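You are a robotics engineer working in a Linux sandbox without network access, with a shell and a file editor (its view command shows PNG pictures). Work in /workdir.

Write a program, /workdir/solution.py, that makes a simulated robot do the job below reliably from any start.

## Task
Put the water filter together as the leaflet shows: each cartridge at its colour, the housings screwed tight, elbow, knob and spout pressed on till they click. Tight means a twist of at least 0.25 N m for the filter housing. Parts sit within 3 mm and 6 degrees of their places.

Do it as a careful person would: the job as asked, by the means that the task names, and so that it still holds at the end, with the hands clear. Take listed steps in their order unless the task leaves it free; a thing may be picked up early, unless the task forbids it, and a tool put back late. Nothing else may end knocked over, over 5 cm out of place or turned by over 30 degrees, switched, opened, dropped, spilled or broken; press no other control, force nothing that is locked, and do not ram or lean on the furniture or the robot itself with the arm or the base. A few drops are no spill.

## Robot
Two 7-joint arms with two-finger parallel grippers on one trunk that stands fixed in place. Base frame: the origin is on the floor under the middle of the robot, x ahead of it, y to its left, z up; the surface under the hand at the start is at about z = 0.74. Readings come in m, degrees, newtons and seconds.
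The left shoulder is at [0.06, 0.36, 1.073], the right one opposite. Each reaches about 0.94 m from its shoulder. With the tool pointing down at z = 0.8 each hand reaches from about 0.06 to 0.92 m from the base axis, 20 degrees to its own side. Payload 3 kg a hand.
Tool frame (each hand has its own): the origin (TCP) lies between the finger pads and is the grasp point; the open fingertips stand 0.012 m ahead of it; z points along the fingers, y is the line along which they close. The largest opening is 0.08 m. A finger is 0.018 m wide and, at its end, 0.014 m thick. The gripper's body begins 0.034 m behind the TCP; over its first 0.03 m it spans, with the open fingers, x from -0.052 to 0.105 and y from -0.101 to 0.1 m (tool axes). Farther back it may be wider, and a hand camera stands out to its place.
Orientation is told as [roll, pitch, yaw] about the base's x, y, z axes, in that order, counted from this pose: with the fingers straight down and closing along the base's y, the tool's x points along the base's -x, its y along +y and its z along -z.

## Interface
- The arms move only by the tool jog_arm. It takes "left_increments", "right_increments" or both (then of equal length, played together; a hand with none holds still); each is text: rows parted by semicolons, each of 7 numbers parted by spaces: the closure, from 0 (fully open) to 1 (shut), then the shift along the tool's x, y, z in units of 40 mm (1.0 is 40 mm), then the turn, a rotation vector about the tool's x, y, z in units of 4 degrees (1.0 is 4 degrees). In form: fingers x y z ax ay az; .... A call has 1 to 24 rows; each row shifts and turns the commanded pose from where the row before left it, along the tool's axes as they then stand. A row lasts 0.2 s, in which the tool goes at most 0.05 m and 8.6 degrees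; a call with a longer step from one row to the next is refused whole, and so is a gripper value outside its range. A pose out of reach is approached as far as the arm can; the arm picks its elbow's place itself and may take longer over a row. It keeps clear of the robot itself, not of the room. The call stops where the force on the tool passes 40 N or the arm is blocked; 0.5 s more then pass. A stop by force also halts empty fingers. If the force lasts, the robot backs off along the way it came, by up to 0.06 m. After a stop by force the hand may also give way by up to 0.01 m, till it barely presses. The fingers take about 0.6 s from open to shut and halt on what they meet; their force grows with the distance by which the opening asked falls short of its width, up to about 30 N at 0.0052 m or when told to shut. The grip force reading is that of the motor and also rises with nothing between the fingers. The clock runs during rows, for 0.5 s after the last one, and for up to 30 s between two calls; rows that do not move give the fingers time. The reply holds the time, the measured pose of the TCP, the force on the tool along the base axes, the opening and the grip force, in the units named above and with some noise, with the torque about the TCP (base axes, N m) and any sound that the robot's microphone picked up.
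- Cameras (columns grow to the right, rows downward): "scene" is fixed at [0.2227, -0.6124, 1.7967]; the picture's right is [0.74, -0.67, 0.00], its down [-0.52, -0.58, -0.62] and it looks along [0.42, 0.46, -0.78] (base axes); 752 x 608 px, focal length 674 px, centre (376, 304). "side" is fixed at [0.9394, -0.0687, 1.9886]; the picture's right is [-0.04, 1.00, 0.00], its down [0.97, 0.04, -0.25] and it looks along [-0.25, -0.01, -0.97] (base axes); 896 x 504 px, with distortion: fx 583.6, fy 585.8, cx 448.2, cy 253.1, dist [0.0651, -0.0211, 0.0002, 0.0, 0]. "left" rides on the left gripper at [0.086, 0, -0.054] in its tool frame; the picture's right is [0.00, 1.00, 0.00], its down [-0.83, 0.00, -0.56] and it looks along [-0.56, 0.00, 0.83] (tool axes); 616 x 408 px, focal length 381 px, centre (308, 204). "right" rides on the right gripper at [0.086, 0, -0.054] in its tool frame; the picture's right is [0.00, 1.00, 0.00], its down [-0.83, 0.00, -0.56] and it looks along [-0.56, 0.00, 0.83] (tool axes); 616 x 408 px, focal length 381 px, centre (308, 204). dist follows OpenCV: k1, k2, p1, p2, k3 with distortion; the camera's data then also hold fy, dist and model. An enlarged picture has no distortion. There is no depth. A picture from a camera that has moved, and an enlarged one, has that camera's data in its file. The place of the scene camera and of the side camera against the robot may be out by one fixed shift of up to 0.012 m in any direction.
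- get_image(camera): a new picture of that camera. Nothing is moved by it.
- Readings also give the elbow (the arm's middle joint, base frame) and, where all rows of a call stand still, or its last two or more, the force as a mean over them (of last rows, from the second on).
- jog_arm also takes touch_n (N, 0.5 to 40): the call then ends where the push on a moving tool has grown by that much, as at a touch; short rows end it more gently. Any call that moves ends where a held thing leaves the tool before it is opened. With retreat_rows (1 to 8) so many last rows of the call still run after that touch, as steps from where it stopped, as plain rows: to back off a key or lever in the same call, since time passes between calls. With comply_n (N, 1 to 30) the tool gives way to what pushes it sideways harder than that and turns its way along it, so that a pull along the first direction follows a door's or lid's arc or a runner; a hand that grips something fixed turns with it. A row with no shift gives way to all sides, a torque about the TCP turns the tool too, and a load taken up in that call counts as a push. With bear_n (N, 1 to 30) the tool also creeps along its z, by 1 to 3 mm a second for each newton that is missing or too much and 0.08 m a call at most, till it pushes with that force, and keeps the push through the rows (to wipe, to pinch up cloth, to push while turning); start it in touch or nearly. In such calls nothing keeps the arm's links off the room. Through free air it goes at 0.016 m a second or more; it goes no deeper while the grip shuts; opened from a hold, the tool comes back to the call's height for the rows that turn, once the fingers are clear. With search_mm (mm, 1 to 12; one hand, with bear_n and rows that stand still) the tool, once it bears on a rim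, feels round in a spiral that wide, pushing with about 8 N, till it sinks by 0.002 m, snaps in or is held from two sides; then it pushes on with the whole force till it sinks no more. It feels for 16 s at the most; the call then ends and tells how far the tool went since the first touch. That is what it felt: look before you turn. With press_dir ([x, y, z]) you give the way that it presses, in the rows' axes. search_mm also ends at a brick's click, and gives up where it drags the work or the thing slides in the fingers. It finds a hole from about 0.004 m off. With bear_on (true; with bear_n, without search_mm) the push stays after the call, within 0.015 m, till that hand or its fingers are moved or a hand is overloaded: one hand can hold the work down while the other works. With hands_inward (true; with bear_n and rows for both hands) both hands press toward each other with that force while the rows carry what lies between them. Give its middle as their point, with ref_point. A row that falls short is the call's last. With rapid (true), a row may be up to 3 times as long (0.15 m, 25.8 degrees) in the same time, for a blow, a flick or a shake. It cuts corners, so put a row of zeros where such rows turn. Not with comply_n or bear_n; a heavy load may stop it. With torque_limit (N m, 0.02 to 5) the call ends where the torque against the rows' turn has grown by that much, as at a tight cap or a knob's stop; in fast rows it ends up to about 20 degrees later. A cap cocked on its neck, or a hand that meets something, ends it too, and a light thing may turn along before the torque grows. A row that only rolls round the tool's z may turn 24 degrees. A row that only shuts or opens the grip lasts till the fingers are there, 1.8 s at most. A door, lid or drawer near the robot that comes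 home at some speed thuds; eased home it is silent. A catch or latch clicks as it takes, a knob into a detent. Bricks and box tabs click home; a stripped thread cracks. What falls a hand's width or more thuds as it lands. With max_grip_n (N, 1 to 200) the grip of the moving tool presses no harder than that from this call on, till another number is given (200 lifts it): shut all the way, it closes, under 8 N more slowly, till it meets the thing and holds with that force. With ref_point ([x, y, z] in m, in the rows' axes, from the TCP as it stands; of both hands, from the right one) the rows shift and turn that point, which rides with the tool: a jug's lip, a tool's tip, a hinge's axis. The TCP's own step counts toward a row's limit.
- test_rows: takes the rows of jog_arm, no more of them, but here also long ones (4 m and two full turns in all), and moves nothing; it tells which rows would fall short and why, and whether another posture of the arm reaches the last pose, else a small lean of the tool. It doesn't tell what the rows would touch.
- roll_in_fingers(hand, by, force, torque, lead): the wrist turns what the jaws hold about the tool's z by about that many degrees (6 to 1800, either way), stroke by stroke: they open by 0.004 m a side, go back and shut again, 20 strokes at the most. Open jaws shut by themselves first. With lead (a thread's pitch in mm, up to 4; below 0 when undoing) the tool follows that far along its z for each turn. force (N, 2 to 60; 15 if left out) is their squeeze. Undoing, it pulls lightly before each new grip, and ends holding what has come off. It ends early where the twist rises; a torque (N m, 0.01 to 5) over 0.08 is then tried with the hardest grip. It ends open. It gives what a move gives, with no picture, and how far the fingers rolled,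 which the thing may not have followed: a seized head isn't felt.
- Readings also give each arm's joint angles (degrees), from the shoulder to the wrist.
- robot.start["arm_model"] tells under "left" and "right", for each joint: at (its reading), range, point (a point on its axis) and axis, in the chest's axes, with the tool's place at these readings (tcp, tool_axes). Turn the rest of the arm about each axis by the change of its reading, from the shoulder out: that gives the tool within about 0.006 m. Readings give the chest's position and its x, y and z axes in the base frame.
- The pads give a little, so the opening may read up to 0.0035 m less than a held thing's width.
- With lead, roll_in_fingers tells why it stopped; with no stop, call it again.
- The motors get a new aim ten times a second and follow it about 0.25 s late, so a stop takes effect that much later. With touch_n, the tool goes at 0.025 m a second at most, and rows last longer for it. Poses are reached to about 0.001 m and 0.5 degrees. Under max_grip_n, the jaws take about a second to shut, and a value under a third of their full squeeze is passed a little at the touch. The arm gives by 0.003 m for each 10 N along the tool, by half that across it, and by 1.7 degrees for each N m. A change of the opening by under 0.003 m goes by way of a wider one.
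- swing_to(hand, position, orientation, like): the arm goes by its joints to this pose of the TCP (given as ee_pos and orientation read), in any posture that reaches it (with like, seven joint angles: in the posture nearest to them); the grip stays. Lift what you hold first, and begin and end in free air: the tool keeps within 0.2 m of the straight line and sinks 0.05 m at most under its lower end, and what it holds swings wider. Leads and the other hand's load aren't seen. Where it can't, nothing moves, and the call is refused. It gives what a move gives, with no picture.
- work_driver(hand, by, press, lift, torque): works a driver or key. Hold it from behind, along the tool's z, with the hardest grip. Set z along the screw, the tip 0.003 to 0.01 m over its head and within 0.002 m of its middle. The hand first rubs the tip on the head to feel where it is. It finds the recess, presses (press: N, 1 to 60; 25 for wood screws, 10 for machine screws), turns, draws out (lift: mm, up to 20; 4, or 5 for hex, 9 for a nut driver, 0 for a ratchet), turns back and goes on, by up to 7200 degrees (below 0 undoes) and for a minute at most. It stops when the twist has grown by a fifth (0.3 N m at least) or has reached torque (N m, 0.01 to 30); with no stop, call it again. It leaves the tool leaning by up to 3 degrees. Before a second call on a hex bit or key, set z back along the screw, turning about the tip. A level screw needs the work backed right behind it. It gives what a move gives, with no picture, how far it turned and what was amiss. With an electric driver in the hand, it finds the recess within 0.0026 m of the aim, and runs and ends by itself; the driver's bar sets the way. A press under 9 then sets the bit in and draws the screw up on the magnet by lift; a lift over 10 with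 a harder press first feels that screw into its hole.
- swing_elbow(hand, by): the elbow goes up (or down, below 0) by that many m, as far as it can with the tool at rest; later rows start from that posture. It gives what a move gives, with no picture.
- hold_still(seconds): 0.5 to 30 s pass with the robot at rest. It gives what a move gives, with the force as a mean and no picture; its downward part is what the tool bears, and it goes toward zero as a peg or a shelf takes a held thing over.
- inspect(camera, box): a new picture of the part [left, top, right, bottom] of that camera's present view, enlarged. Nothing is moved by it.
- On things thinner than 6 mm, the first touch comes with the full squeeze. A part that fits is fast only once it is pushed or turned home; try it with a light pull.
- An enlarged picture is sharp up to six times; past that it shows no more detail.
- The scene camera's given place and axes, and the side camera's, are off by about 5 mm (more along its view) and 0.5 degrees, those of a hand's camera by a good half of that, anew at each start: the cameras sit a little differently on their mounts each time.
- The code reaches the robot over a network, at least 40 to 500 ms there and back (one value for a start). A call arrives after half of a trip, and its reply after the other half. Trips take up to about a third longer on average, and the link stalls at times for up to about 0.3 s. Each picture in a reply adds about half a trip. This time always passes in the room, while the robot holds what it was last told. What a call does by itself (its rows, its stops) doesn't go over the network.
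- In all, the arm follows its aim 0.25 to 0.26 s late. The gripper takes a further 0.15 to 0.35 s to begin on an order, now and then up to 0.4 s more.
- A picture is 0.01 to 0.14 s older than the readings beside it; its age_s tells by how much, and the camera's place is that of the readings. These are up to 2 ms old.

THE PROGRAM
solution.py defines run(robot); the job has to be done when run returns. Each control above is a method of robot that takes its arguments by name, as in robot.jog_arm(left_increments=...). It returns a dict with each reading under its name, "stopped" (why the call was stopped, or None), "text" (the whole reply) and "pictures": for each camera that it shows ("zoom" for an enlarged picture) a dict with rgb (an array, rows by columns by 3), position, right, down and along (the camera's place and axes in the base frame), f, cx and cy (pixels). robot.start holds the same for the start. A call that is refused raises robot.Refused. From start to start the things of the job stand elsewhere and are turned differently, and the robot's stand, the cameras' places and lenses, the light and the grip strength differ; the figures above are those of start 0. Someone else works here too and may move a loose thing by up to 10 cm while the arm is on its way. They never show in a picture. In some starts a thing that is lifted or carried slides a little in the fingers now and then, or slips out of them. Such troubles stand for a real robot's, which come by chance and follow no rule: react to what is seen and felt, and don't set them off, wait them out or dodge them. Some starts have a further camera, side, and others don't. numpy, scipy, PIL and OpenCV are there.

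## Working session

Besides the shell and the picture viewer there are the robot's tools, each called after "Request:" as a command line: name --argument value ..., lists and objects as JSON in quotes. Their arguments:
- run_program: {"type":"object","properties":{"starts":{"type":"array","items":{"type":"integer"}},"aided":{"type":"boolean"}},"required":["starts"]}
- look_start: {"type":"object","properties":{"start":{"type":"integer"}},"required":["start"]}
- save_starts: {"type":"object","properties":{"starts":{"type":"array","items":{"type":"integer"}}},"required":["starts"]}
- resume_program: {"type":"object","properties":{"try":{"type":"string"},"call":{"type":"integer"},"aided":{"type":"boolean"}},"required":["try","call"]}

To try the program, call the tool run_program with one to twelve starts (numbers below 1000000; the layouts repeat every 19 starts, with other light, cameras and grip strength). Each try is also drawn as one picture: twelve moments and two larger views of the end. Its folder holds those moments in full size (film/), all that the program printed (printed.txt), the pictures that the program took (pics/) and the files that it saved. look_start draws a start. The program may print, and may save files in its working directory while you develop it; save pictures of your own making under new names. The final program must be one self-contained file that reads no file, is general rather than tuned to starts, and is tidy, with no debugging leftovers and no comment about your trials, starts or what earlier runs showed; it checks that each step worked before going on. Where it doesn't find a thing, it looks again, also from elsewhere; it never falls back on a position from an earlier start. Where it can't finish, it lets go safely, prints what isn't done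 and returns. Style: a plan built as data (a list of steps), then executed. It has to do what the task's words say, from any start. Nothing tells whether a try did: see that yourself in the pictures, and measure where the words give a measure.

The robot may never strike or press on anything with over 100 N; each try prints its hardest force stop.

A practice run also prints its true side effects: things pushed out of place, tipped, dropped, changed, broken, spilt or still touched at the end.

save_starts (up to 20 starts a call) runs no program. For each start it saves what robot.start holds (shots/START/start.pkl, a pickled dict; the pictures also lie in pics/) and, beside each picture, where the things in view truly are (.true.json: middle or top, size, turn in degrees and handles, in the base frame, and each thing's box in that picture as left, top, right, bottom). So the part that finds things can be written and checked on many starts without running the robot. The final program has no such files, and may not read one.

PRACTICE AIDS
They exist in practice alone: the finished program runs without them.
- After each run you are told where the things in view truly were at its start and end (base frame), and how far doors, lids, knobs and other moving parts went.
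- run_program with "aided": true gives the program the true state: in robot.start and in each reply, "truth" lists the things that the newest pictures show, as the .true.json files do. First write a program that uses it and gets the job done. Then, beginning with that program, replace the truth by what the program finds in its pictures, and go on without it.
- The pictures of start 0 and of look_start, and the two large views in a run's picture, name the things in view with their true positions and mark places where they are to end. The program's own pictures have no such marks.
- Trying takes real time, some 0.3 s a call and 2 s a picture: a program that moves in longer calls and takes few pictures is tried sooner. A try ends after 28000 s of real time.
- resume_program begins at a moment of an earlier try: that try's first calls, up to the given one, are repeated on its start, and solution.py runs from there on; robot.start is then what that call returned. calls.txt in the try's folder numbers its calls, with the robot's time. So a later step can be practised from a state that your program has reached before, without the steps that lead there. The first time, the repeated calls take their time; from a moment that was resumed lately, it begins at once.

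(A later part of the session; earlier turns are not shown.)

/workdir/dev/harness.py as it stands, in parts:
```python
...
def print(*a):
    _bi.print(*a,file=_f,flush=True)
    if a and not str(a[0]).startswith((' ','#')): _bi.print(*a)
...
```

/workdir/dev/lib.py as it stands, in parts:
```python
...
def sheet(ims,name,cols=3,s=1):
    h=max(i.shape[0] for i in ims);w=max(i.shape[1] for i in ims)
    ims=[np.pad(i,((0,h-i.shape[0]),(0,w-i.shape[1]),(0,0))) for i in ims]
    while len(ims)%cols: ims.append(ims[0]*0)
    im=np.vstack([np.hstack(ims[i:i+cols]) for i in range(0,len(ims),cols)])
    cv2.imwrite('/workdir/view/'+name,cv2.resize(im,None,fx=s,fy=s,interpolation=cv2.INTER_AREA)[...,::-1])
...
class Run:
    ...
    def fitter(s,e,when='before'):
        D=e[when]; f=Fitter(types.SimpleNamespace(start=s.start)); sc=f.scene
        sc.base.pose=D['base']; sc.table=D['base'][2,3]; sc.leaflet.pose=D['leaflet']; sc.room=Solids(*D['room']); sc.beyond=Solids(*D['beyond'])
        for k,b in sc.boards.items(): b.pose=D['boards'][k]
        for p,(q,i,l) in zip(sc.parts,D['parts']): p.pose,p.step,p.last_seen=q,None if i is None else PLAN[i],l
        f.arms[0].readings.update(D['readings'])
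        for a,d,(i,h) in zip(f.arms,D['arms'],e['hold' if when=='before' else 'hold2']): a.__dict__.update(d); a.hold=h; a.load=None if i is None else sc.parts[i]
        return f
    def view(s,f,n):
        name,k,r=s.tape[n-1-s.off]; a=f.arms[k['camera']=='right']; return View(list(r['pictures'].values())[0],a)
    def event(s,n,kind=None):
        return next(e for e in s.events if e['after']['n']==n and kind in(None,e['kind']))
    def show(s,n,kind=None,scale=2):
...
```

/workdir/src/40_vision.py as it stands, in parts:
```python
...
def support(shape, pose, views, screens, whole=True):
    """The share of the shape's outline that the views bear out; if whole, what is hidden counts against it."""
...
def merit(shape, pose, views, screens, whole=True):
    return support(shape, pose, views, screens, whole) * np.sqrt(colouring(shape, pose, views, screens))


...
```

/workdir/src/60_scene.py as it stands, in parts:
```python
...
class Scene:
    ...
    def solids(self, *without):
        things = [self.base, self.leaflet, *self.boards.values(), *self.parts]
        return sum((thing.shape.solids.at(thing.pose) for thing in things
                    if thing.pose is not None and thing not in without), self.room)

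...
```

```bash
cd /workdir; grep -h "^# probe" -A6 runs/021_start1/log.txt | cut -c1-900 | head -20; for s in 1 2 5 8 10 16; do grep -h "^# STEP\|^# END" runs/021_start$s/log.txt | sed -E 's/# STEP ([0-9]+) .* at call/S\1/; s/ real//; s/ cpu.*//' | tr '\n' ' '; echo; done; for s in 1 10; do echo == $s; dev/sm 021_start$s 12; done
```

```text
# probe 45 right hand would fall short: row 10, 11, 12, 13, 14 (row 10: joint 2 at its end (1 is at the shoulder); short by 0.005 m and 0.0 degrees; no clear posture reaches the last pose from here)
# probe 0 right hand would fall short: row 9, 10, 11, 12, 13, 14 (row 9: the arm is stretched; short by 0.005 m and 0.0 degrees; no clear posture reaches the last pose from here; it does with the tool turned by [0.0, -30.0, 0.0] degrees about the base axes)
   1 t1 jog_a l (1, '0.00')  [ 512.8  156.7 1026.9] [0.0, 0.0, 0.0] F [0.32, 0.34, -0.03] M [-0.02, 0.01, -0.01] w 0.08 
   2 t3 swing l   [ 349.4  399.7 1123.1] [-0.2, -0.1, -0.1] F [0.4, 0.7, 0.4] M [0.04, 0.04, 0.01] w 0.08 
   3 t4 jog_a r (1, '0.00')  [ 526.8 -297.9 1073.1] [0.0, 0.0, 0.0] F [0.11, -0.09, -0.09] M [-0.01, 0.02, -0.01] w 0.08 
   4 t6 swing r   [ 350.1 -400.1 1122.9] [-0.3, -0.2, -0.1] F [0.1, 0.1, -0.2] M [-0.03, 0.03, 0.01] w 0.08 
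   5 t8 hold_ r  {'seconds': 1} [ 350.1 -400.2 1122.8] [-0.3, 0.0, -0.1] F [-0.07, 0.1, -0.07] M [0.01, 0.03, -0.03] w 0.08 
   6 get_image left  pic 1
S1 46 196s S4 79 295s S7 124 404s S12 197 589s # END 988s 
S1 45 200s S4 79 296s S7 112 378s S12 180 562s # END 946s 
S1 45 211s S4 79 314s S7 111 395s S12 181 569s # END 774s 
S1 45 196s S4 81 303s S7 114 381s S12 184 576s # END 660s 
S1 45 210s S4 79 314s S7 137 462s S12 222 683s # END 1043s 
S1 46 216s S4 79 320s S7 112 405s S12 186 588s # END 1204s 
== 1
197 STEP 12 spout clicked onto its post at call 197 real 589s cpu 71s
197 LEG spout [780.9 -309.1 754.5] tilt 90 -> [527.1 -112.6 753.6] right p15 a-10 t9 r78/75 c16.0 f0 swNone
204 watch spout [849.4 -338.8 755.4] err [2.2 -2.8 0.2] tilt 92.0/90
213 load spout dtool [-1.3 -0.1 -3.4] [0. -0.2 -1.2] sup 0.34 err [-2.9 -14.2 1.6] tilt 89.9/90
223 watch spout [526.4 -108.7 751. ] err [-3.8 -11.5 -2.1] tilt 91.5/94
223 carried spout None
223 LEG spout [459.2 -76.5 747.9] tilt 91 -> [530.5 -15.6 753.6] left p2 a90 t3 r135/-180 c15.3 f0 swNone
230 watch spout [529.1 -107. 747.7] err [-1.5 -10.5 -3.2] tilt 90.6/94
232 spout clicke..nto its post: reaching: r1 TOUCH
236 LEG spout [461.5 -75.5 746.8] tilt 91 -> [527.1 -72.6 753.6] right p10 a10 t10 r-134/-135 c16.0 f0 swNone
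244 watch spout [530.9 -103.4 744.1] err [-1.1 -10. -5.3] tilt 89.1/94
253 load spout dtool [-1. 0.1 -1. ] [-0.3 0.2 0.3] sup 0.56 err [0.6 -7. -3.4] tilt 90.1/94
263 watch spout [529.1 -69.3 747.7] err [1.3 -5.5 -3. ] tilt 90.6/94
263 carried spout None
263 LEG spout [460.3 -40.5 747. ] tilt 91 -> [527.1 -52.6 753.6] right p15 a-10 t10 r78/75 c16.0 f0 swNone
269 watch spout [530.5 -63.7 750.3] err [2. -1.8 -4. ] tilt 93.5/94
274 spout clicke..nto its post: reaching: r1 TOUCH
278 LEG spout [461. -36.8 746. ] tilt 94 -> [527.1 -52.6 753.6] left p0 a90 t4 r140/135 c15.6 f0 swNone
286 watch spout [530.2 -64.6 755.9] err [1.8 -2.9 -0.4] tilt 94.7/94
295 load spout dtool [-0.4 0. 0.2] [-0. -0.1 0. ] sup 0.79 err [1.8 -3.1 -0.5] tilt 89.9/90
305 watch spout [526.9 -52.9 755.2] err [2.3 -2.6 1.9] tilt 94.5/94
305 carried spout None
305 LEG spout [460.3 -19.6 751.9] tilt 95 -> home left p0 a-75 t20 r-46/-160 c9.2 f120 swNone
311 watch spout [526.7 -52.7 754.5] err [2. -2.3 3. ] tilt 92.8/94
320 load spout dtool [-0.2 -0.3 -0.3] [-0. -0.3 0.3] sup 0.77 err [-2.8 -0.9 -2.8] tilt 0.5/2
323 load spout dtool [-1.8 0.3 0.8] [0.1 0. -0.4] sup 0.77 err [-2. -0.1 -5.1] tilt 0.4/1
337 watch spout [626.8 -122.5 774.7] err [-0.3 -0.2 -3.9] tilt 0.1/0
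337 carried spout (array([0.9,0.1,34. ]),np.False_)
337 LEG spout [616.7 -100.2 845.1] tilt 0 -> home right p5 a0 t0 r-66/90 c0.9 f270 sw155.43173315692292
343 watch spout [628.1 -122.6 774.6] err [0.5 -0.5 -3.9] tilt 0.0/0
351 w 0.0093 [heard: snap,"r2 TOUCH
358 watch spout [626.7 -122.5 774.7] err [-0.5 -0.9 -1.9] tilt 0.1/0
358 carried spout (array([0.3,0.1,34. ]),np.True_)
360 The water filter is put together.
360 END real 988s cpu 131s pics 92
== 10
222 STEP 12 spout clicked onto its post at call 222 real 683s cpu 69s
222 LEG spout [815.3 -211.5 758.4] tilt 95 -> [490.5 -56.6 752.7] right p15 a20 t4 r19/119 c16.3 f0 swNone
229 watch spout [825. -286. 758.9] err [-1.3 -3.1 1.7] tilt 97.2/95
239 load spout dtool [0.3 0.9 -5.1] [-0.2 -0. 0.7] sup 0.23 err [11.6 -8.8 25.4] tilt 89.5/67
249 watch spout [487.9 -47.8 742.3] err [8.1 -10.4 -4. ] tilt 91.5/94
249 carried spout None
249 LEG spout [419.1 -76.4 746. ] tilt 92 -> [486.7 -93. 752.9] right p15 a10 t6 r123/74 c16.7 f0 swNone
255 watch spout [485.2 -43.1 745.2] err [7.1 -9.7 -3.6] tilt 93.0/94
265 load spout dtool [0.7 0.6 -4.8] [0. 0. 0.4] sup 0.31 err [-3.2 -9.5 0.2] tilt 89.7/91
275 watch spout [488.9 -91. 743.5] err [-2. -10.4 -1.8] tilt 89.8/94
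275 carried spout None
275 LEG spout [421. -60.4 748.2] tilt 90 -> [486.8 -92.9 753. ] right p15 a0 t11 r77/75 c16.0 f0 swNone
281 watch spout [490.3 -88.6 745.5] err [-0.8 -8.4 -0.8] tilt 90.3/94
286 w 0.0 [r1 the force on the tool passed its limit at 40 N (the
286 spout clicke..nto its post: the fingers closed to 0.000 m on the spout
290 LEG spout [422.2 -58.4 749.2] tilt 90 -> [486.9 -92.8 753.1] right p10 a0 t10 r-133/-135 c16.0 f0 swNone
293 spout clicke..nto its post: things have been moved
299 LEG spout [440.4 -6.4 747. ] tilt 92 -> home left p0 a-75 t17 r3/-170 c8.9 f90 swNone
306 watch spout [508.7 20.6 755. ] err [2.5 -0.1 -3.4] tilt 92.6/94
315 load spout dtool [0.1 0.3 0.5] [0.1 -0. -0. ] sup 0.77 err [3.9 0.9 -2.3] tilt 0.1/2
318 load spout dtool [-0.2 0. 0. ] [0. -0.1 0. ] sup 0.84 err [4. 0.9 -2.9] tilt 0.3/2
332 watch spout [626.5 -22.3 774.3] err [4.7 1.2 -4.2] tilt 0.0/0
332 carried spout (array([0.7,0. ,34. ]),np.False_)
332 LEG spout [626.7 2.2 844.8] tilt 0 -> home right p5 a-10 t10 r-91/90 c1.5 f270 sw180.2114580594962
338 watch spout [627.5 -22.4 774.3] err [0.3 0.5 -4.2] tilt 0.1/0
338 spout clicke..nto its post: the spout lies otherwise than planned
338 LEG spout [622.3 1.5 844.8] tilt 0 -> home right p5 a10 t10 r-78/90 c1.6 f270 sw167.39926065628202
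344 watch spout [627.5 -22.9 774.2] err [-0.2 -0.2 -4.3] tilt 0.0/0
352 w 0.0095 [heard: snap]
359 watch spout [627.6 -22.6 774.2] err [0.4 -1. -2.3] tilt 0.1/0
359 carried spout (array([0.3,0.1,34. ]),np.True_)
361 The water filter is put together.
361 END real 1043s cpu 128s pics 90
```

```bash
cd /workdir; for s in 2 16 5; do echo == $s; dev/sm 021_start$s 12 | grep -v " load "; done; dev/sm 021_start1 4 7; for s in 1 2 5 8 10 16; do echo == $s; awk '/^# STEP 7 /{p=1} /^# STEP 12 /{p=0} p' runs/021_start$s/log.txt | grep -A12 "'max_grip_n': 20}" | grep jog_a | sed -E "s/.* M \[[^,]*,[^,]*, ([^]]*)\].*/\1/" | tr '\n' ' '; done
```

```text
== 2
180 STEP 12 spout clicked onto its post at call 180 real 562s cpu 68s
180 LEG spout [827. -125.8 754.9] tilt 90 -> [527.1 47.4 753.7] right p3 a75 t15 r147/135 c16.9 f0 swNone
187 watch spout [900.2 -143.9 754.2] err [2.8 -1.9 0.9] tilt 91.6/90
191 spout clicke..nto its post: reaching: r1 TOUCH
195 LEG spout [827.8 -125.9 753.9] tilt 92 -> [530.5 104.4 753.6] right p15 a10 t6 r87/120 c17.2 f0 swNone
202 watch spout [899.9 -145.1 754.3] err [2.8 -2. 0.4] tilt 90.9/90
221 watch spout [530. 108.4 750.4] err [5.3 -7.2 -1.3] tilt 92.3/94
221 carried spout None
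221 LEG spout [460.3 81.8 748.7] tilt 92 -> [530.5 104.4 753.7] right p15 a0 t4 r122/120 c16.5 f0 swNone
227 watch spout [530.1 110.4 750.7] err [5.5 -5.5 -2.1] tilt 93.2/94
246 watch spout [532. 104.1 751.6] err [6.3 -4.7 -0. ] tilt 91.8/94
246 carried spout None
246 LEG spout [461.3 80.3 750. ] tilt 92 -> home right p0 a-75 t17 r-0/-180 c9.6 f90 swNone
252 spout clicke..nto its post: the spout is not where it was
260 LEG spout [458.2 85.5 746.8] tilt 92 -> home left p0 a-75 t17 r6/-160 c9.3 f100 swNone
266 watch spout [523.8 117.6 755.6] err [1.9 1. -3.7] tilt 93.1/94
295 watch spout [625.4 28.1 774.7] err [-0.3 -0. -3.8] tilt 0.0/0
295 carried spout (array([0.8,0. ,34. ]),np.False_)
295 LEG spout [616.7 51. 845.2] tilt 0 -> home right p5 a-10 t10 r-69/90 c1.0 f270 sw159.19792346170294
301 watch spout [626.6 29.6 774.7] err [0.2 1.2 -3.8] tilt 0.1/0
310 w 0.0096 [heard: snap,"r2 TOUCH
317 watch spout [627.3 28.5 774.7] err [1. 0.2 -1.8] tilt 0.0/0
317 carried spout (array([0.2,0. ,34. ]),np.True_)
319 The water filter is put together.
319 END real 946s cpu 126s pics 83
== 16
186 STEP 12 spout clicked onto its post at call 186 real 588s cpu 67s
186 LEG spout [803.6 -287.6 752. ] tilt 93 -> [527.1 -152.6 753.6] right p11 a0 t3 r7/45 c17.0 f0 swNone
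193 watch spout [834.7 -354.8 756.7] err [0.6 -3.2 0.8] tilt 95.1/94
212 watch spout [526.4 -155. 742.8] err [2.8 -5.4 -5.7] tilt 89.6/94
212 carried spout None
212 LEG spout [459.8 -121.4 744.3] tilt 90 -> [527.1 -92.6 753.6] right p15 a-10 t12 r74/75 c16.4 f0 swNone
218 watch spout [527.6 -152.9 744.1] err [3.6 -4. -5.8] tilt 90.5/94
238 watch spout [527.1 -94.1 745.1] err [-1.8 -12.1 -4.3] tilt 89.6/94
238 carried spout None
238 LEG spout [461.2 -59.1 745.7] tilt 90 -> [527.1 -72.6 753.6] right p15 a-10 t10 r73/75 c15.9 f0 swNone
244 watch spout [529.4 -89.9 748.1] err [-0.5 -10. -3.8] tilt 91.9/94
263 watch spout [525.8 -70.6 745.7] err [-5.7 -23.8 -3.2] tilt 89.4/94
263 carried spout None
263 LEG spout [459.3 -36.8 746.8] tilt 89 -> [527.1 -72.6 753.6] right p15 a-10 t10 r74/75 c15.8 f0 swNone
269 watch spout [525.6 -70.2 747.5] err [-5.9 -23.4 -2.8] tilt 90.4/94
289 watch spout [527.4 -71.3 745.3] err [-4.9 -23.2 -3.6] tilt 89.3/94
289 carried spout None
289 LEG spout [460.1 -39.2 746.4] tilt 89 -> [527.1 -72.6 753.6] right p15 a-10 t10 r75/75 c15.8 f0 swNone
295 watch spout [526.7 -72.3 746.1] err [-5.3 -23.5 -3.4] tilt 89.8/94
315 watch spout [525.8 -74.2 747.1] err [-5.8 -23.6 -3.1] tilt 90.2/94
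315 carried spout None
315 LEG spout [459.2 -40.6 746.9] tilt 90 -> [527.1 -72.6 753.6] right p15 a-10 t10 r74/75 c15.8 f0 swNone
321 watch spout [525.6 -74.2 747.8] err [-5.8 -23.1 -2.9] tilt 90.7/94
341 watch spout [524.5 -71.4 744.4] err [-4.5 -22.7 -5. ] tilt 89.7/94
341 carried spout None
341 LEG spout [457.5 -38.7 745. ] tilt 90 -> [527.1 -72.6 753.6] right p15 a-10 t10 r75/75 c16.1 f0 swNone
347 watch spout [524. -72.3 743.4] err [-4.6 -22.7 -5.6] tilt 89.4/94
366 watch spout [526.1 -70.5 751.3] err [-3.9 -20.9 -1.8] tilt 93.3/94
366 carried spout None
366 LEG spout [459.1 -37.9 748.2] tilt 93 -> [527.1 -72.6 753.6] right p0 a90 t4 r135/135 c15.9 f0 swNone
372 spout clicke..nto its post: the spout is not where it was
379 LEG spout [465.7 -19.3 752.3] tilt 94 -> home left p0 a-75 t20 r-14/-170 c8.6 f100 swNone
386 watch spout [540.1 -13.1 756. ] err [2.8 -2.1 2.4] tilt 93.3/94
417 watch spout [625.6 -171.6 774.7] err [-1.3 0.4 -3.9] tilt 0.1/0
417 carried spout (array([1.3,0.1,34.1]),np.False_)
417 LEG spout [620.7 -147.6 845.1] tilt 0 -> home right p5 a-10 t10 r-79/90 c1.0 f270 sw168.85181873145496
423 watch spout [627.6 -172.5 774.6] err [-0.2 -0.7 -3.9] tilt 0.1/0
432 w 0.0095 [heard: snap,"r2 TOUCH
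439 watch spout [627.7 -172.3 774.6] err [0.8 -0.8 -1.9] tilt 0.1/0
439 carried spout (array([0.2,0.1,34. ]),np.True_)
441 The water filter is put together.
441 END real 1204s cpu 159s pics 110
== 5
181 STEP 12 spout clicked onto its post at call 181 real 569s cpu 66s
181 LEG spout [857.7 -121.6 747.8] tilt 93 -> [570.5 43.9 757.3] right p3 a-75 t20 r24/1 c16.3 f0 swNone
188 watch spout [912.5 -73.5 757.3] err [3.7 2. -3.5] tilt 93.7/95
207 watch spout [570.9 44.8 754.7] err [4.1 -0.6 -2.6] tilt 93.2/94
207 carried spout None
207 LEG spout [501.1 19.4 747.4] tilt 93 -> home left p0 a-75 t18 r1/-160 c9.1 f100 swNone
214 watch spout [568.5 44.6 756.1] err [1.7 -0.6 -1.9] tilt 93.7/94
240 watch spout [625.8 27.9 774.8] err [6.9 1.4 -3.7] tilt 0.1/0
240 carried spout (array([0.2,0.1,34. ]),np.False_)
240 LEG spout [625.9 52.4 845.3] tilt 0 -> home left p5 a-10 t10 r-90/90 c1.5 f270 sw180.40786335377203
246 watch spout [627.3 27.5 779.1] err [2.7 3.1 -0.4] tilt 2.6/0
255 w 0.0092 [heard: snap,"r2 TOUCH
262 watch spout [627.2 28.2 774.7] err [-0.1 -0.2 -1.8] tilt 0.0/0
262 carried spout (array([0.2,0. ,34. ]),np.True_)
264 The water filter is put together.
264 END real 774s cpu 90s pics 68
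79 STEP 4 black c at its colour at call 79 real 295s cpu 54s
79 LEG black c [505. 304.5 796.1] tilt 0 -> home left p0 a-10 t10 r-10/150 c0.0 f160 swNone
85 black cartri..t its colour: the black c is not where it was
92 LEG black c [504.8 304.2 796.1] tilt 0 -> home left p0 a10 t10 r180/-30 c0.0 f150 swNone
98 watch black c [505.3 303.9 748.6] err [0.3 -0.1 1.1] tilt 0.1/0
107 load black c dtool [-0.7 -0.9 -0.1] [0.5 -0.5 -0.5] sup 0.84 err [-0.1 -0.2 0.9] tilt 0.6/1
110 load black c dtool [0.1 -0. 0. ] [-0. 0. 0.] sup 0.82 err [0.3 -0.1 0.4] tilt 0.2/0
124 watch black c [694.6 -20.7 774.5] err [-0.4 0.3 1. ] tilt 0.1/0
124 carried black c (array([1. ,0.1,33.9]),True)
== 1
-0.05 -0.07 -0.04 0.02 0.25 0.32 0.53 0.68 0.03 -0.02 0.02 == 2
0.02 0.68 0.74 -0.03 0.01 0.0 == 5
-0.11 0.28 0.29 0.74 0.02 0.03 -0.01 == 8
0.06 0.23 0.32 0.41 0.55 -0.01 0.0 -0.01 == 10
-0.03 0.03 0.05 0.13 0.19 0.22 0.31 0.23 0.15 0.19 0.49 0.51 0.69 == 16
0.04 0.03 0.13 0.18 0.22 0.3 0.19 0.48 0.66 -0.01 0.0 0.0 
```

```bash
cd /workdir; dev/ln 021_start5 120 181 170
```

```text
 120 t198 r (1,0.15) {touch_n: 8} [638.5 -238.8 859.9] [0.0,-10.1,-170.2] F [1.2,0.4,-0.1] M [0.0,0.0,0.03] w 0.067 
 121 t199 r (1,0.15) {touch_n: 8} [635.4 -239.6 855.6] [0.0,-10.1,-169.6] F [0.4,0.6,-0.8] M [0.0,0.03,0.02] w 0.067 
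 122 t200 r (1,0.15) {touch_n: 8} [635.9 -239.5 852.8] [0.0,-10.1,-169.7] F [0.3,-0.1,-0.4] M [0.0,0.01,-0.03] w 0.067 
 123 t201 r (1,0.15) {touch_n: 8} [634.7 -239.8 848.7] [0.0,-10.1,-170.2] F [1.0,0.5,0.3] M [-0.01,0.02,-0.01] w 0.067 
 124 t202 r (1,1.00) {max_grip_n: 200} [634.5 -239.4 848.6] [0.2,-10.0,-170.3] F [0.02,-0.21,-0.09] M [0.04,0.01,-0.02] w 0.0552 
 125 t204 r (3,1.00) {touch_n: 15} [634. -239.4 878.7] [0.3,-10.0,-170.3] F [-0.2,-0.3,-0.8] M [0.0,-0.01,-0.02] w 0.0552 
 126 t206 r (4,1.00) [633.3 -240. 995.2] [0.3,-10.0,-170.3] F [-0.6,-0.2,-0.8] M [0.0,0.02,-0.03] w 0.0552 
 127 t211 swing r [695.5 128.2 994.7] [-0.1,-10.0,40.4] F [0.2,0.4,-1.8] M [0.0,-0.04,-0.01] w 0.0552 
# load housing dtool [0.7 0.4 -0.2] [-0.3 0.1 0.3] sup 0.56 err [-0.9 -1.2 0.7] tilt 0.2/0 hd -150/-58.0
# base True [-0.5 -0.3 0. ] -0.09 sup 0.78 err [-0.6 1.6 17.5] tilt 0.0/0 hd -0/-90.0
 129 t213 swing r [695.6 128.3 994.8] [-0.1,-10.0,40.4] F [0.6,0.0,-0.7] M [-0.01,-0.01,0.0] w 0.0552 
 130 t216 r (9,1.00) [694.4 128.4 918.1] [-0.6,-9.8,40.0] F [-0.11,-0.12,-0.97] M [0.02,0.01,0.0] w 0.0544 
# load housing dtool [-1. -0.8 0. ] [0.6 0.1 -0.7] sup 0.66 err [-0.9 -0.9 1.2] tilt 1.0/1 hd -150/-63.0
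# base True [-0.1 0.3 0. ] 0.03 sup 0.85 err [-0.7 1.8 17.5] tilt 0.0/0 hd 0/-90.0
 132 t218 r (1,1.00) {touch_n: 4} [693.7 127.7 912.6] [-0.1,-9.9,39.9] F [0.6,0.8,-1.2] M [-0.02,-0.02,-0.01] w 0.0544 
 133 t219 r (1,1.00) {touch_n: 4} [694.2 127.5 909.3] [0.4,-10.1,39.8] F [-0.7,0.7,-1.2] M [0.01,-0.02,0.01] w 0.0544 
 134 t220 r (1,1.00) {touch_n: 4} [694.1 128.2 904.9] [0.4,-10.1,39.8] F [0.0,-0.5,-0.4] M [-0.02,0.02,-0.01] w 0.0544 
 135 t221 r (1,1.00) {touch_n: 4} [694.4 126.8 898.7] [0.4,-10.1,39.8] F [-0.2,0.3,-0.9] M [0.01,0.02,0.02] w 0.0544 
 136 t222 r (1,1.00) {touch_n: 4} [694.4 127.4 895.1] [0.4,-10.1,39.8] F [-0.2,0.1,-0.4] M [0.02,0.0,0.02] w 0.0544 
 137 t223 r (2,1.00) {touch_n: 3} [693.7 127.3 888.9] [0.3,-10.0,39.9] F [-4.4,-3.2,-0.9] M [-0.09,-0.06,0.01] w 0.0542 ["r2 TOUCH
 138 t224 r (1,1.00) {touch_n: 4} [693.7 127.3 888.9] [0.3,-10.1,39.9] F [-0.3,0.2,-0.5] M [-0.07,-0.02,0.02] w 0.0542 ["r1 TOUCH
 139 t225 r (1,0.17) [694.7 127.6 888.5] [0.3,-10.1,39.9] F [-1.16,-0.55,0.05] M [0.02,0.03,0.01] w 0.0663 
 140 t227 r (4,0.17) [689.1 123. 932.2] [0.3,-10.1,39.9] F [-0.6,-0.9,0.3] M [-0.02,-0.02,-0.04] w 0.0663 
 141 t228 r (3,0.00) [689.1 123.2 932.1] [0.3,-10.1,39.9] F [-0.05,0.02,0.12] M [-0.02,0.02,0.0] w 0.08 
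 143 t230 swing r [650.7 169.3 932. ] [0.2,-10.1,39.8] F [0.8,0.7,1.6] M [0.01,0.02,0.02] w 0.08 
# base True [0.1 -0.1 0. ] 0.07 sup 0.82 err [-0.6 1.8 17.5] tilt 0.0/0 hd 0/-90.0
# watch housing [694.7 128.1 788.6] err [-0.5 0. 0.3] tilt 0.2/0 hd -150/-64.0
# carried housing (array([0.2,0.2,47.8]),True)
 146 t235 swing r [350.1 -400.1 1123.2] [0.2,-0.1,-0.1] F [-0.2,-0.3,0.6] M [-0.02,0.0,-0.01] w 0.08 
 147 t238 swing l [694.2 127.6 933.5] [-0.2,-0.2,110.1] F [-0.9,0.8,0.6] M [0.0,-0.02,0.04] w 0.08 
# base True [0.2 0.2 0. ] 0.12 sup 0.77 err [-0.3 2. 17.5] tilt 0.0/0 hd 0/-90.0
 149 t240 swing l [695.4 128.1 933.5] [-0.2,-0.1,110.0] F [0.3,-0.6,0.1] M [0.02,-0.01,-0.01] w 0.08 
 150 t241 l (3,0.15) [695.1 128.2 929.3] [0.3,-0.1,110.5] F [0.32,-0.2,-0.08] M [-0.03,0.01,-0.01] w 0.0681 
 151 t243 l (1,0.15) {touch_n: 8} [694.5 128.3 898.9] [0.0,0.1,110.1] F [-0.1,1.1,0.2] M [-0.04,-0.03,0.01] w 0.0681 
 152 t244 l (1,0.15) {touch_n: 8} [694.5 128.6 893.5] [0.0,0.1,110.1] F [0.5,0.0,-0.6] M [-0.02,-0.02,-0.02] w 0.0681 
 153 t244 l (1,0.15) {touch_n: 8} [694.9 127.9 888.9] [0.0,0.1,110.1] F [0.0,-0.5,-0.2] M [0.03,-0.03,0.0] w 0.0681 
 154 t247 l (1,1.00) {max_grip_n: 8} [695.1 128. 889. ] [0.0,0.1,109.6] F [0.38,-0.15,0.02] M [0.04,-0.05,0.01] w 0.0556 
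 155 t250 l (15,1.00) {rapid: True,torque_limit: 0.12} [695.3 128.2 886.6] [0.0,0.3,169.6] F [-0.6,-0.1,3.3] M [0.07,-0.02,-0.03] w 0.0552 
 156 t251 l (1,0.15) [695.2 128.1 885.2] [0.0,0.2,169.7] F [0.12,0.03,0.96] M [-0.01,0.0,0.01] w 0.0684 
 157 t255 l (13,0.15) {rapid: True} [694.3 128.5 886.1] [-0.1,0.3,110.9] F [0.3,0.4,0.3] M [0.05,0.02,0.0] w 0.0684 
 158 t255 l (1,0.15) [694.8 128.4 886.1] [-0.1,-0.3,109.8] F [0.4,-0.4,-0.1] M [-0.03,-0.02,-0.02] w 0.0684 
 159 t258 l (1,1.00) {max_grip_n: 8} [694.9 128.4 886.1] [0.0,-0.1,110.0] F [-0.31,-0.05,0.05] M [-0.03,-0.03,-0.01] w 0.0555 
 160 t261 l (15,1.00) {rapid: True,torque_limit: 0.12} [695. 128.4 883.5] [-0.1,0.0,169.5] F [0.1,0.1,2.0] M [0.04,0.0,-0.02] w 0.0555 
 161 t262 l (1,0.15) [694.9 128.2 882.4] [-0.1,0.0,170.2] F [0.32,0.23,0.83] M [0.0,0.03,0.01] w 0.0684 
 162 t266 l (13,0.15) {rapid: True} [695.6 127.8 883.1] [0.2,0.2,110.8] F [-0.1,-0.2,-0.9] M [0.01,0.01,-0.06] w 0.0684 
 163 t266 l (1,0.15) [695. 128.3 883.8] [0.1,0.2,110.2] F [-0.5,0.2,0.9] M [0.01,-0.02,0.0] w 0.0684 
 164 t268 l (1,1.00) {max_grip_n: 8} [695. 128.5 883.9] [0.2,0.2,110.1] F [-0.43,0.08,-0.17] M [0.02,-0.01,-0.01] w 0.0554 
 165 t272 l (15,1.00) {rapid: True,torque_limit: 0.12} [694.2 128.4 880.7] [0.0,0.5,169.5] F [1.3,1.6,0.5] M [-0.05,-0.01,-0.04] w 0.0551 
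 166 t273 l (1,0.15) [694.2 128.4 880.7] [0.0,0.5,169.7] F [0.03,0.43,0.0] M [0.02,0.02,0.0] w 0.068 
 167 t276 l (13,0.15) {rapid: True} [695.3 129. 880.4] [-0.1,0.5,111.2] F [0.5,0.5,1.0] M [-0.03,0.01,-0.01] w 0.068 
 168 t277 l (1,0.15) [694.3 128.4 881.1] [0.4,-0.1,110.2] F [0.2,0.2,0.6] M [0.0,-0.01,0.0] w 0.068 
 169 t280 l (1,1.00) {max_grip_n: 8} [694.8 128.7 881.1] [0.4,-0.1,110.2] F [0.17,0.27,-0.12] M [-0.05,0.02,-0.01] w 0.0549 
 170 t282 l (15,1.00) {rapid: True,torque_limit: 0.12} [695.3 127. 879.9] [0.4,-0.2,-83.5] F [1.1,-0.8,-0.1] M [0.01,-0.11,-0.2] w 0.0546 [r11 the torque grew by the amou
 171 t283 l (1,1.00) {max_grip_n: 20} [695.3 127. 879.9] [0.4,-0.2,-83.4] F [0.3,-0.92,0.26] M [0.18,-0.4,-0.11] w 0.0545 
 172 t284 l (1,1.00) [695.3 127.2 880. ] [0.3,-0.2,-84.1] F [0.3,-0.2,0.2] M [-0.04,0.02,0.28] w 0.0544 
 173 t285 l (1,1.00) [695. 127.6 879.9] [0.1,-0.2,-86.0] F [0.5,1.4,0.2] M [-0.08,0.17,0.29] w 0.054 
 174 t286 l (1,1.00) [695. 127.3 879.9] [0.2,-0.2,-86.9] F [0.6,1.4,0.8] M [0.07,0.35,0.74] w 0.054 
 175 t287 l (1,0.17) [695. 127.3 880. ] [0.2,-0.2,-88.1] F [0.16,0.39,-0.21] M [-0.02,-0.01,0.02] w 0.0657 
 176 t289 l (4,0.17) [694.3 128.2 924.3] [0.2,-0.2,-88.1] F [-0.1,0.2,-0.9] M [-0.04,-0.02,0.03] w 0.0657 
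 177 t290 l (3,0.00) [694.6 127.8 924.6] [0.2,-0.2,-88.1] F [-0.15,0.23,0.1] M [-0.01,0.03,-0.01] w 0.0803 
 179 t292 swing l [634.4 125.7 924.6] [0.3,-0.1,-88.0] F [0.1,0.2,-0.5] M [-0.01,-0.01,0.01] w 0.0803 
# base True [-0.2 0.1 0. ] 0.10 sup 0.78 err [-0.5 2.1 17.5] tilt 0.0/0 hd 0/-90.0
# watch housing [694.8 128.5 780.3] err [-0.4 0.6 1.1] tilt 0.3/0 hd 0/-72.0
# STEP 12 spout clicked onto its post at call 181 real 569s cpu 66s
# LEG spout [857.7 -121.6 747.8] tilt 93 -> [570.5 43.9 757.3] right p3 a-75 t20 r24/1 c16.3 f0 swNone
```

```bash
cd /workdir/dev; OMP_NUM_THREADS=1 python - <<'E'
from lib import *
ims=[]
for r,n in ('021_start16',269),('021_start1',230),('021_start10',255),('021_start2',227),('021_start16',218),('021_start1',85):
    R=Run(r); e=R.event(n,'watch'); f=R.fitter(e,'after'); p=f.scene.parts[e['part']]; v=R.view(f,n)
    if p.pose is None: f=R.fitter(e); p=f.scene.parts[e['part']]
    m=max(i for i in range(n-8,n) if R.tape[i-1-R.off][0]=='inspect'); v0=R.view(f,m)
    print(r,n,merit(p.shape,p.pose,[v0,v],f.scene.solids(p),False),support(p.shape,p.pose,[v0,v],f.scene.solids(p),False))
    ims.append(R.show(n,'watch',1))
sheet(ims,'a.png',cols=3,s=0.9)
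E
```

```text
021_start16 269 0.2881284856827113 0.29289126265084475
021_start1 230 0.3455922471645236 0.36142902335330135
021_start10 255 0.4968198019446044 0.5070645870311994
021_start2 227 0.42793451535433163 0.4988590598807457
021_start16 218 0.5422880918643371 0.5677441097615096
021_start1 85 0.07082075362031062 0.7244058932431789
```

View /workdir/view/a.png

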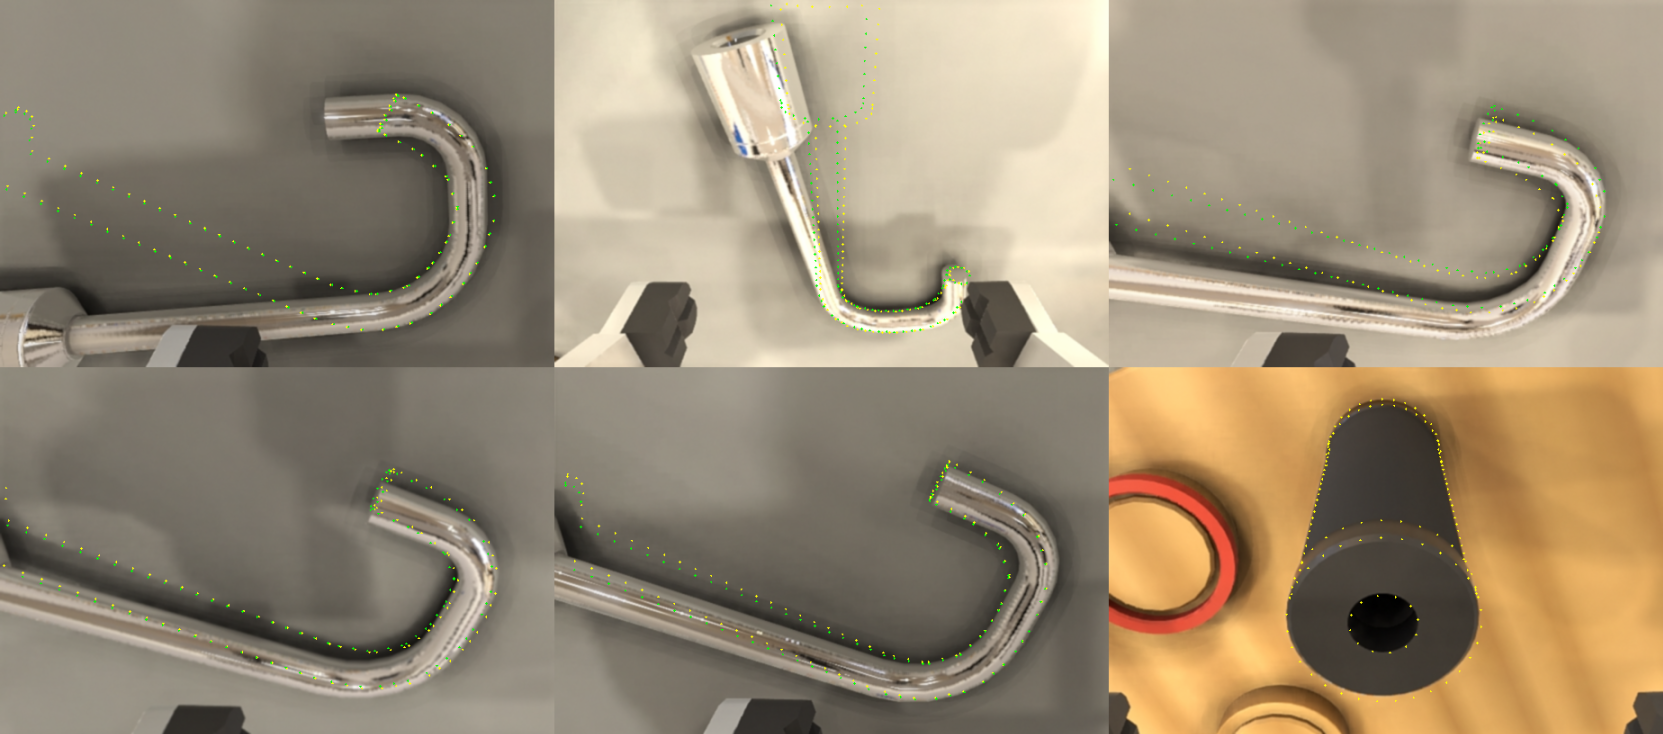

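```bash
cd /workdir/dev; OMP_NUM_THREADS=1 python - <<'E'
from lib import *
np.set_printoptions(precision=0)
for r in '021_start1','021_start2','021_start5','021_start8','021_start10','021_start16','020_start3','020_start7':
    R=Run(r); f=R.fitter(R.events[0])
    for h in 'left','right':
        g={'get_image':[],'inspect':[]}
        for i,(n,k,rep) in enumerate(R.tape):
            if k.get('camera')==h: g[n].append(R.view(f,i+1+R.off).grey[1])
        w=np.array(g['get_image']); z=np.array(g['inspect']); ref=np.median(w[1:10])
        print(r,h,round(ref),'first',np.round(w[:10]/ref*100),'later',np.percentile(w[10:]/ref*100,[0,25,75,100]) if len(w)>10 else '','zoom',np.percentile(z/ref*100,[0,25,75,100]) if len(z) else '')
E
```

```text
021_start1 left 182 first [110.  94. 101.  80. 103. 100.  91.  88. 107. 109.] later [ 77.  89.  99. 109.] zoom [ 62.  99. 117. 133.]
021_start1 right 154 first [106. 100.  86.  86.  88. 109.  97. 105. 109. 108.] later [ 77.  91. 101. 105.] zoom [ 93. 108. 123. 141.]
021_start2 left 106 first [102.  97. 104.  82.  99. 100. 103.  93. 107. 111.] later [ 89.  93. 101. 112.] zoom [ 70. 106. 121. 144.]
021_start2 right 111 first [112.  98.  80.  87.  87. 107. 103. 100. 115. 109.] later [ 86.  90. 103. 113.] zoom [105. 115. 130. 150.]
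021_start5 left 107 first [109. 100. 103.  89.  95.  86.  99. 102. 108. 108.] later [ 83.  91. 101. 111.] zoom [ 63. 106. 125. 144.]
021_start5 right 117 first [112. 100.  95.  93.  90. 117.  99. 109. 121. 125.] later [86. 88. 94. 95.] zoom [101. 108. 137. 146.]
021_start8 left 99 first [111. 111. 107.  99.  96.  97. 110.  96. 100. 107.] later [ 86.  89. 101. 120.] zoom [ 80. 104. 125. 154.]
021_start8 right 121 first [107.  97.  81.  84.  80. 107. 106. 100. 101. 108.] later [78. 82. 92. 99.] zoom [100. 106. 119. 145.]
021_start10 left 155 first [108. 109.  99.  84.  95.  86. 107. 100. 120. 111.] later [ 77.  85. 102. 105.] zoom [ 58.  95. 121. 136.]
021_start10 right 150 first [101.  95.  77.  83.  87. 100. 103. 104. 101. 100.] later [ 77.  93. 102. 105.] zoom [ 99. 106. 116. 135.]
021_start16 left 126 first [110.  93. 105.  87.  97.  94. 105. 100. 109. 108.] later [ 78.  84.  94. 103.] zoom [ 73.  87. 132. 145.]
021_start16 right 105 first [109. 117.  89. 100.  89. 112.  97. 124. 117.  96.] later [ 84. 100. 107. 114.] zoom [ 94. 122. 138. 148.]
020_start3 left 122 first [109. 103. 100.  91.  98.  88. 115. 103. 116.  99.] later [ 84.  99. 103. 106.] zoom [ 78.  80.  99. 115.]
020_start3 right 132 first [109.  95. 100.  81.  80. 107. 105. 108. 100.  95.] later [ 85.  92. 112. 124.] zoom [69. 77. 86. 99.]
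020_start7 left 125 first [113. 107. 108.  88.  88. 100.  97. 100. 108. 106.] later  zoom 
020_start7 right 140 first [113. 108.  86.  91.  89. 105. 102. 100. 101.  96.] later [ 81.  88.  99. 107.] zoom 
```

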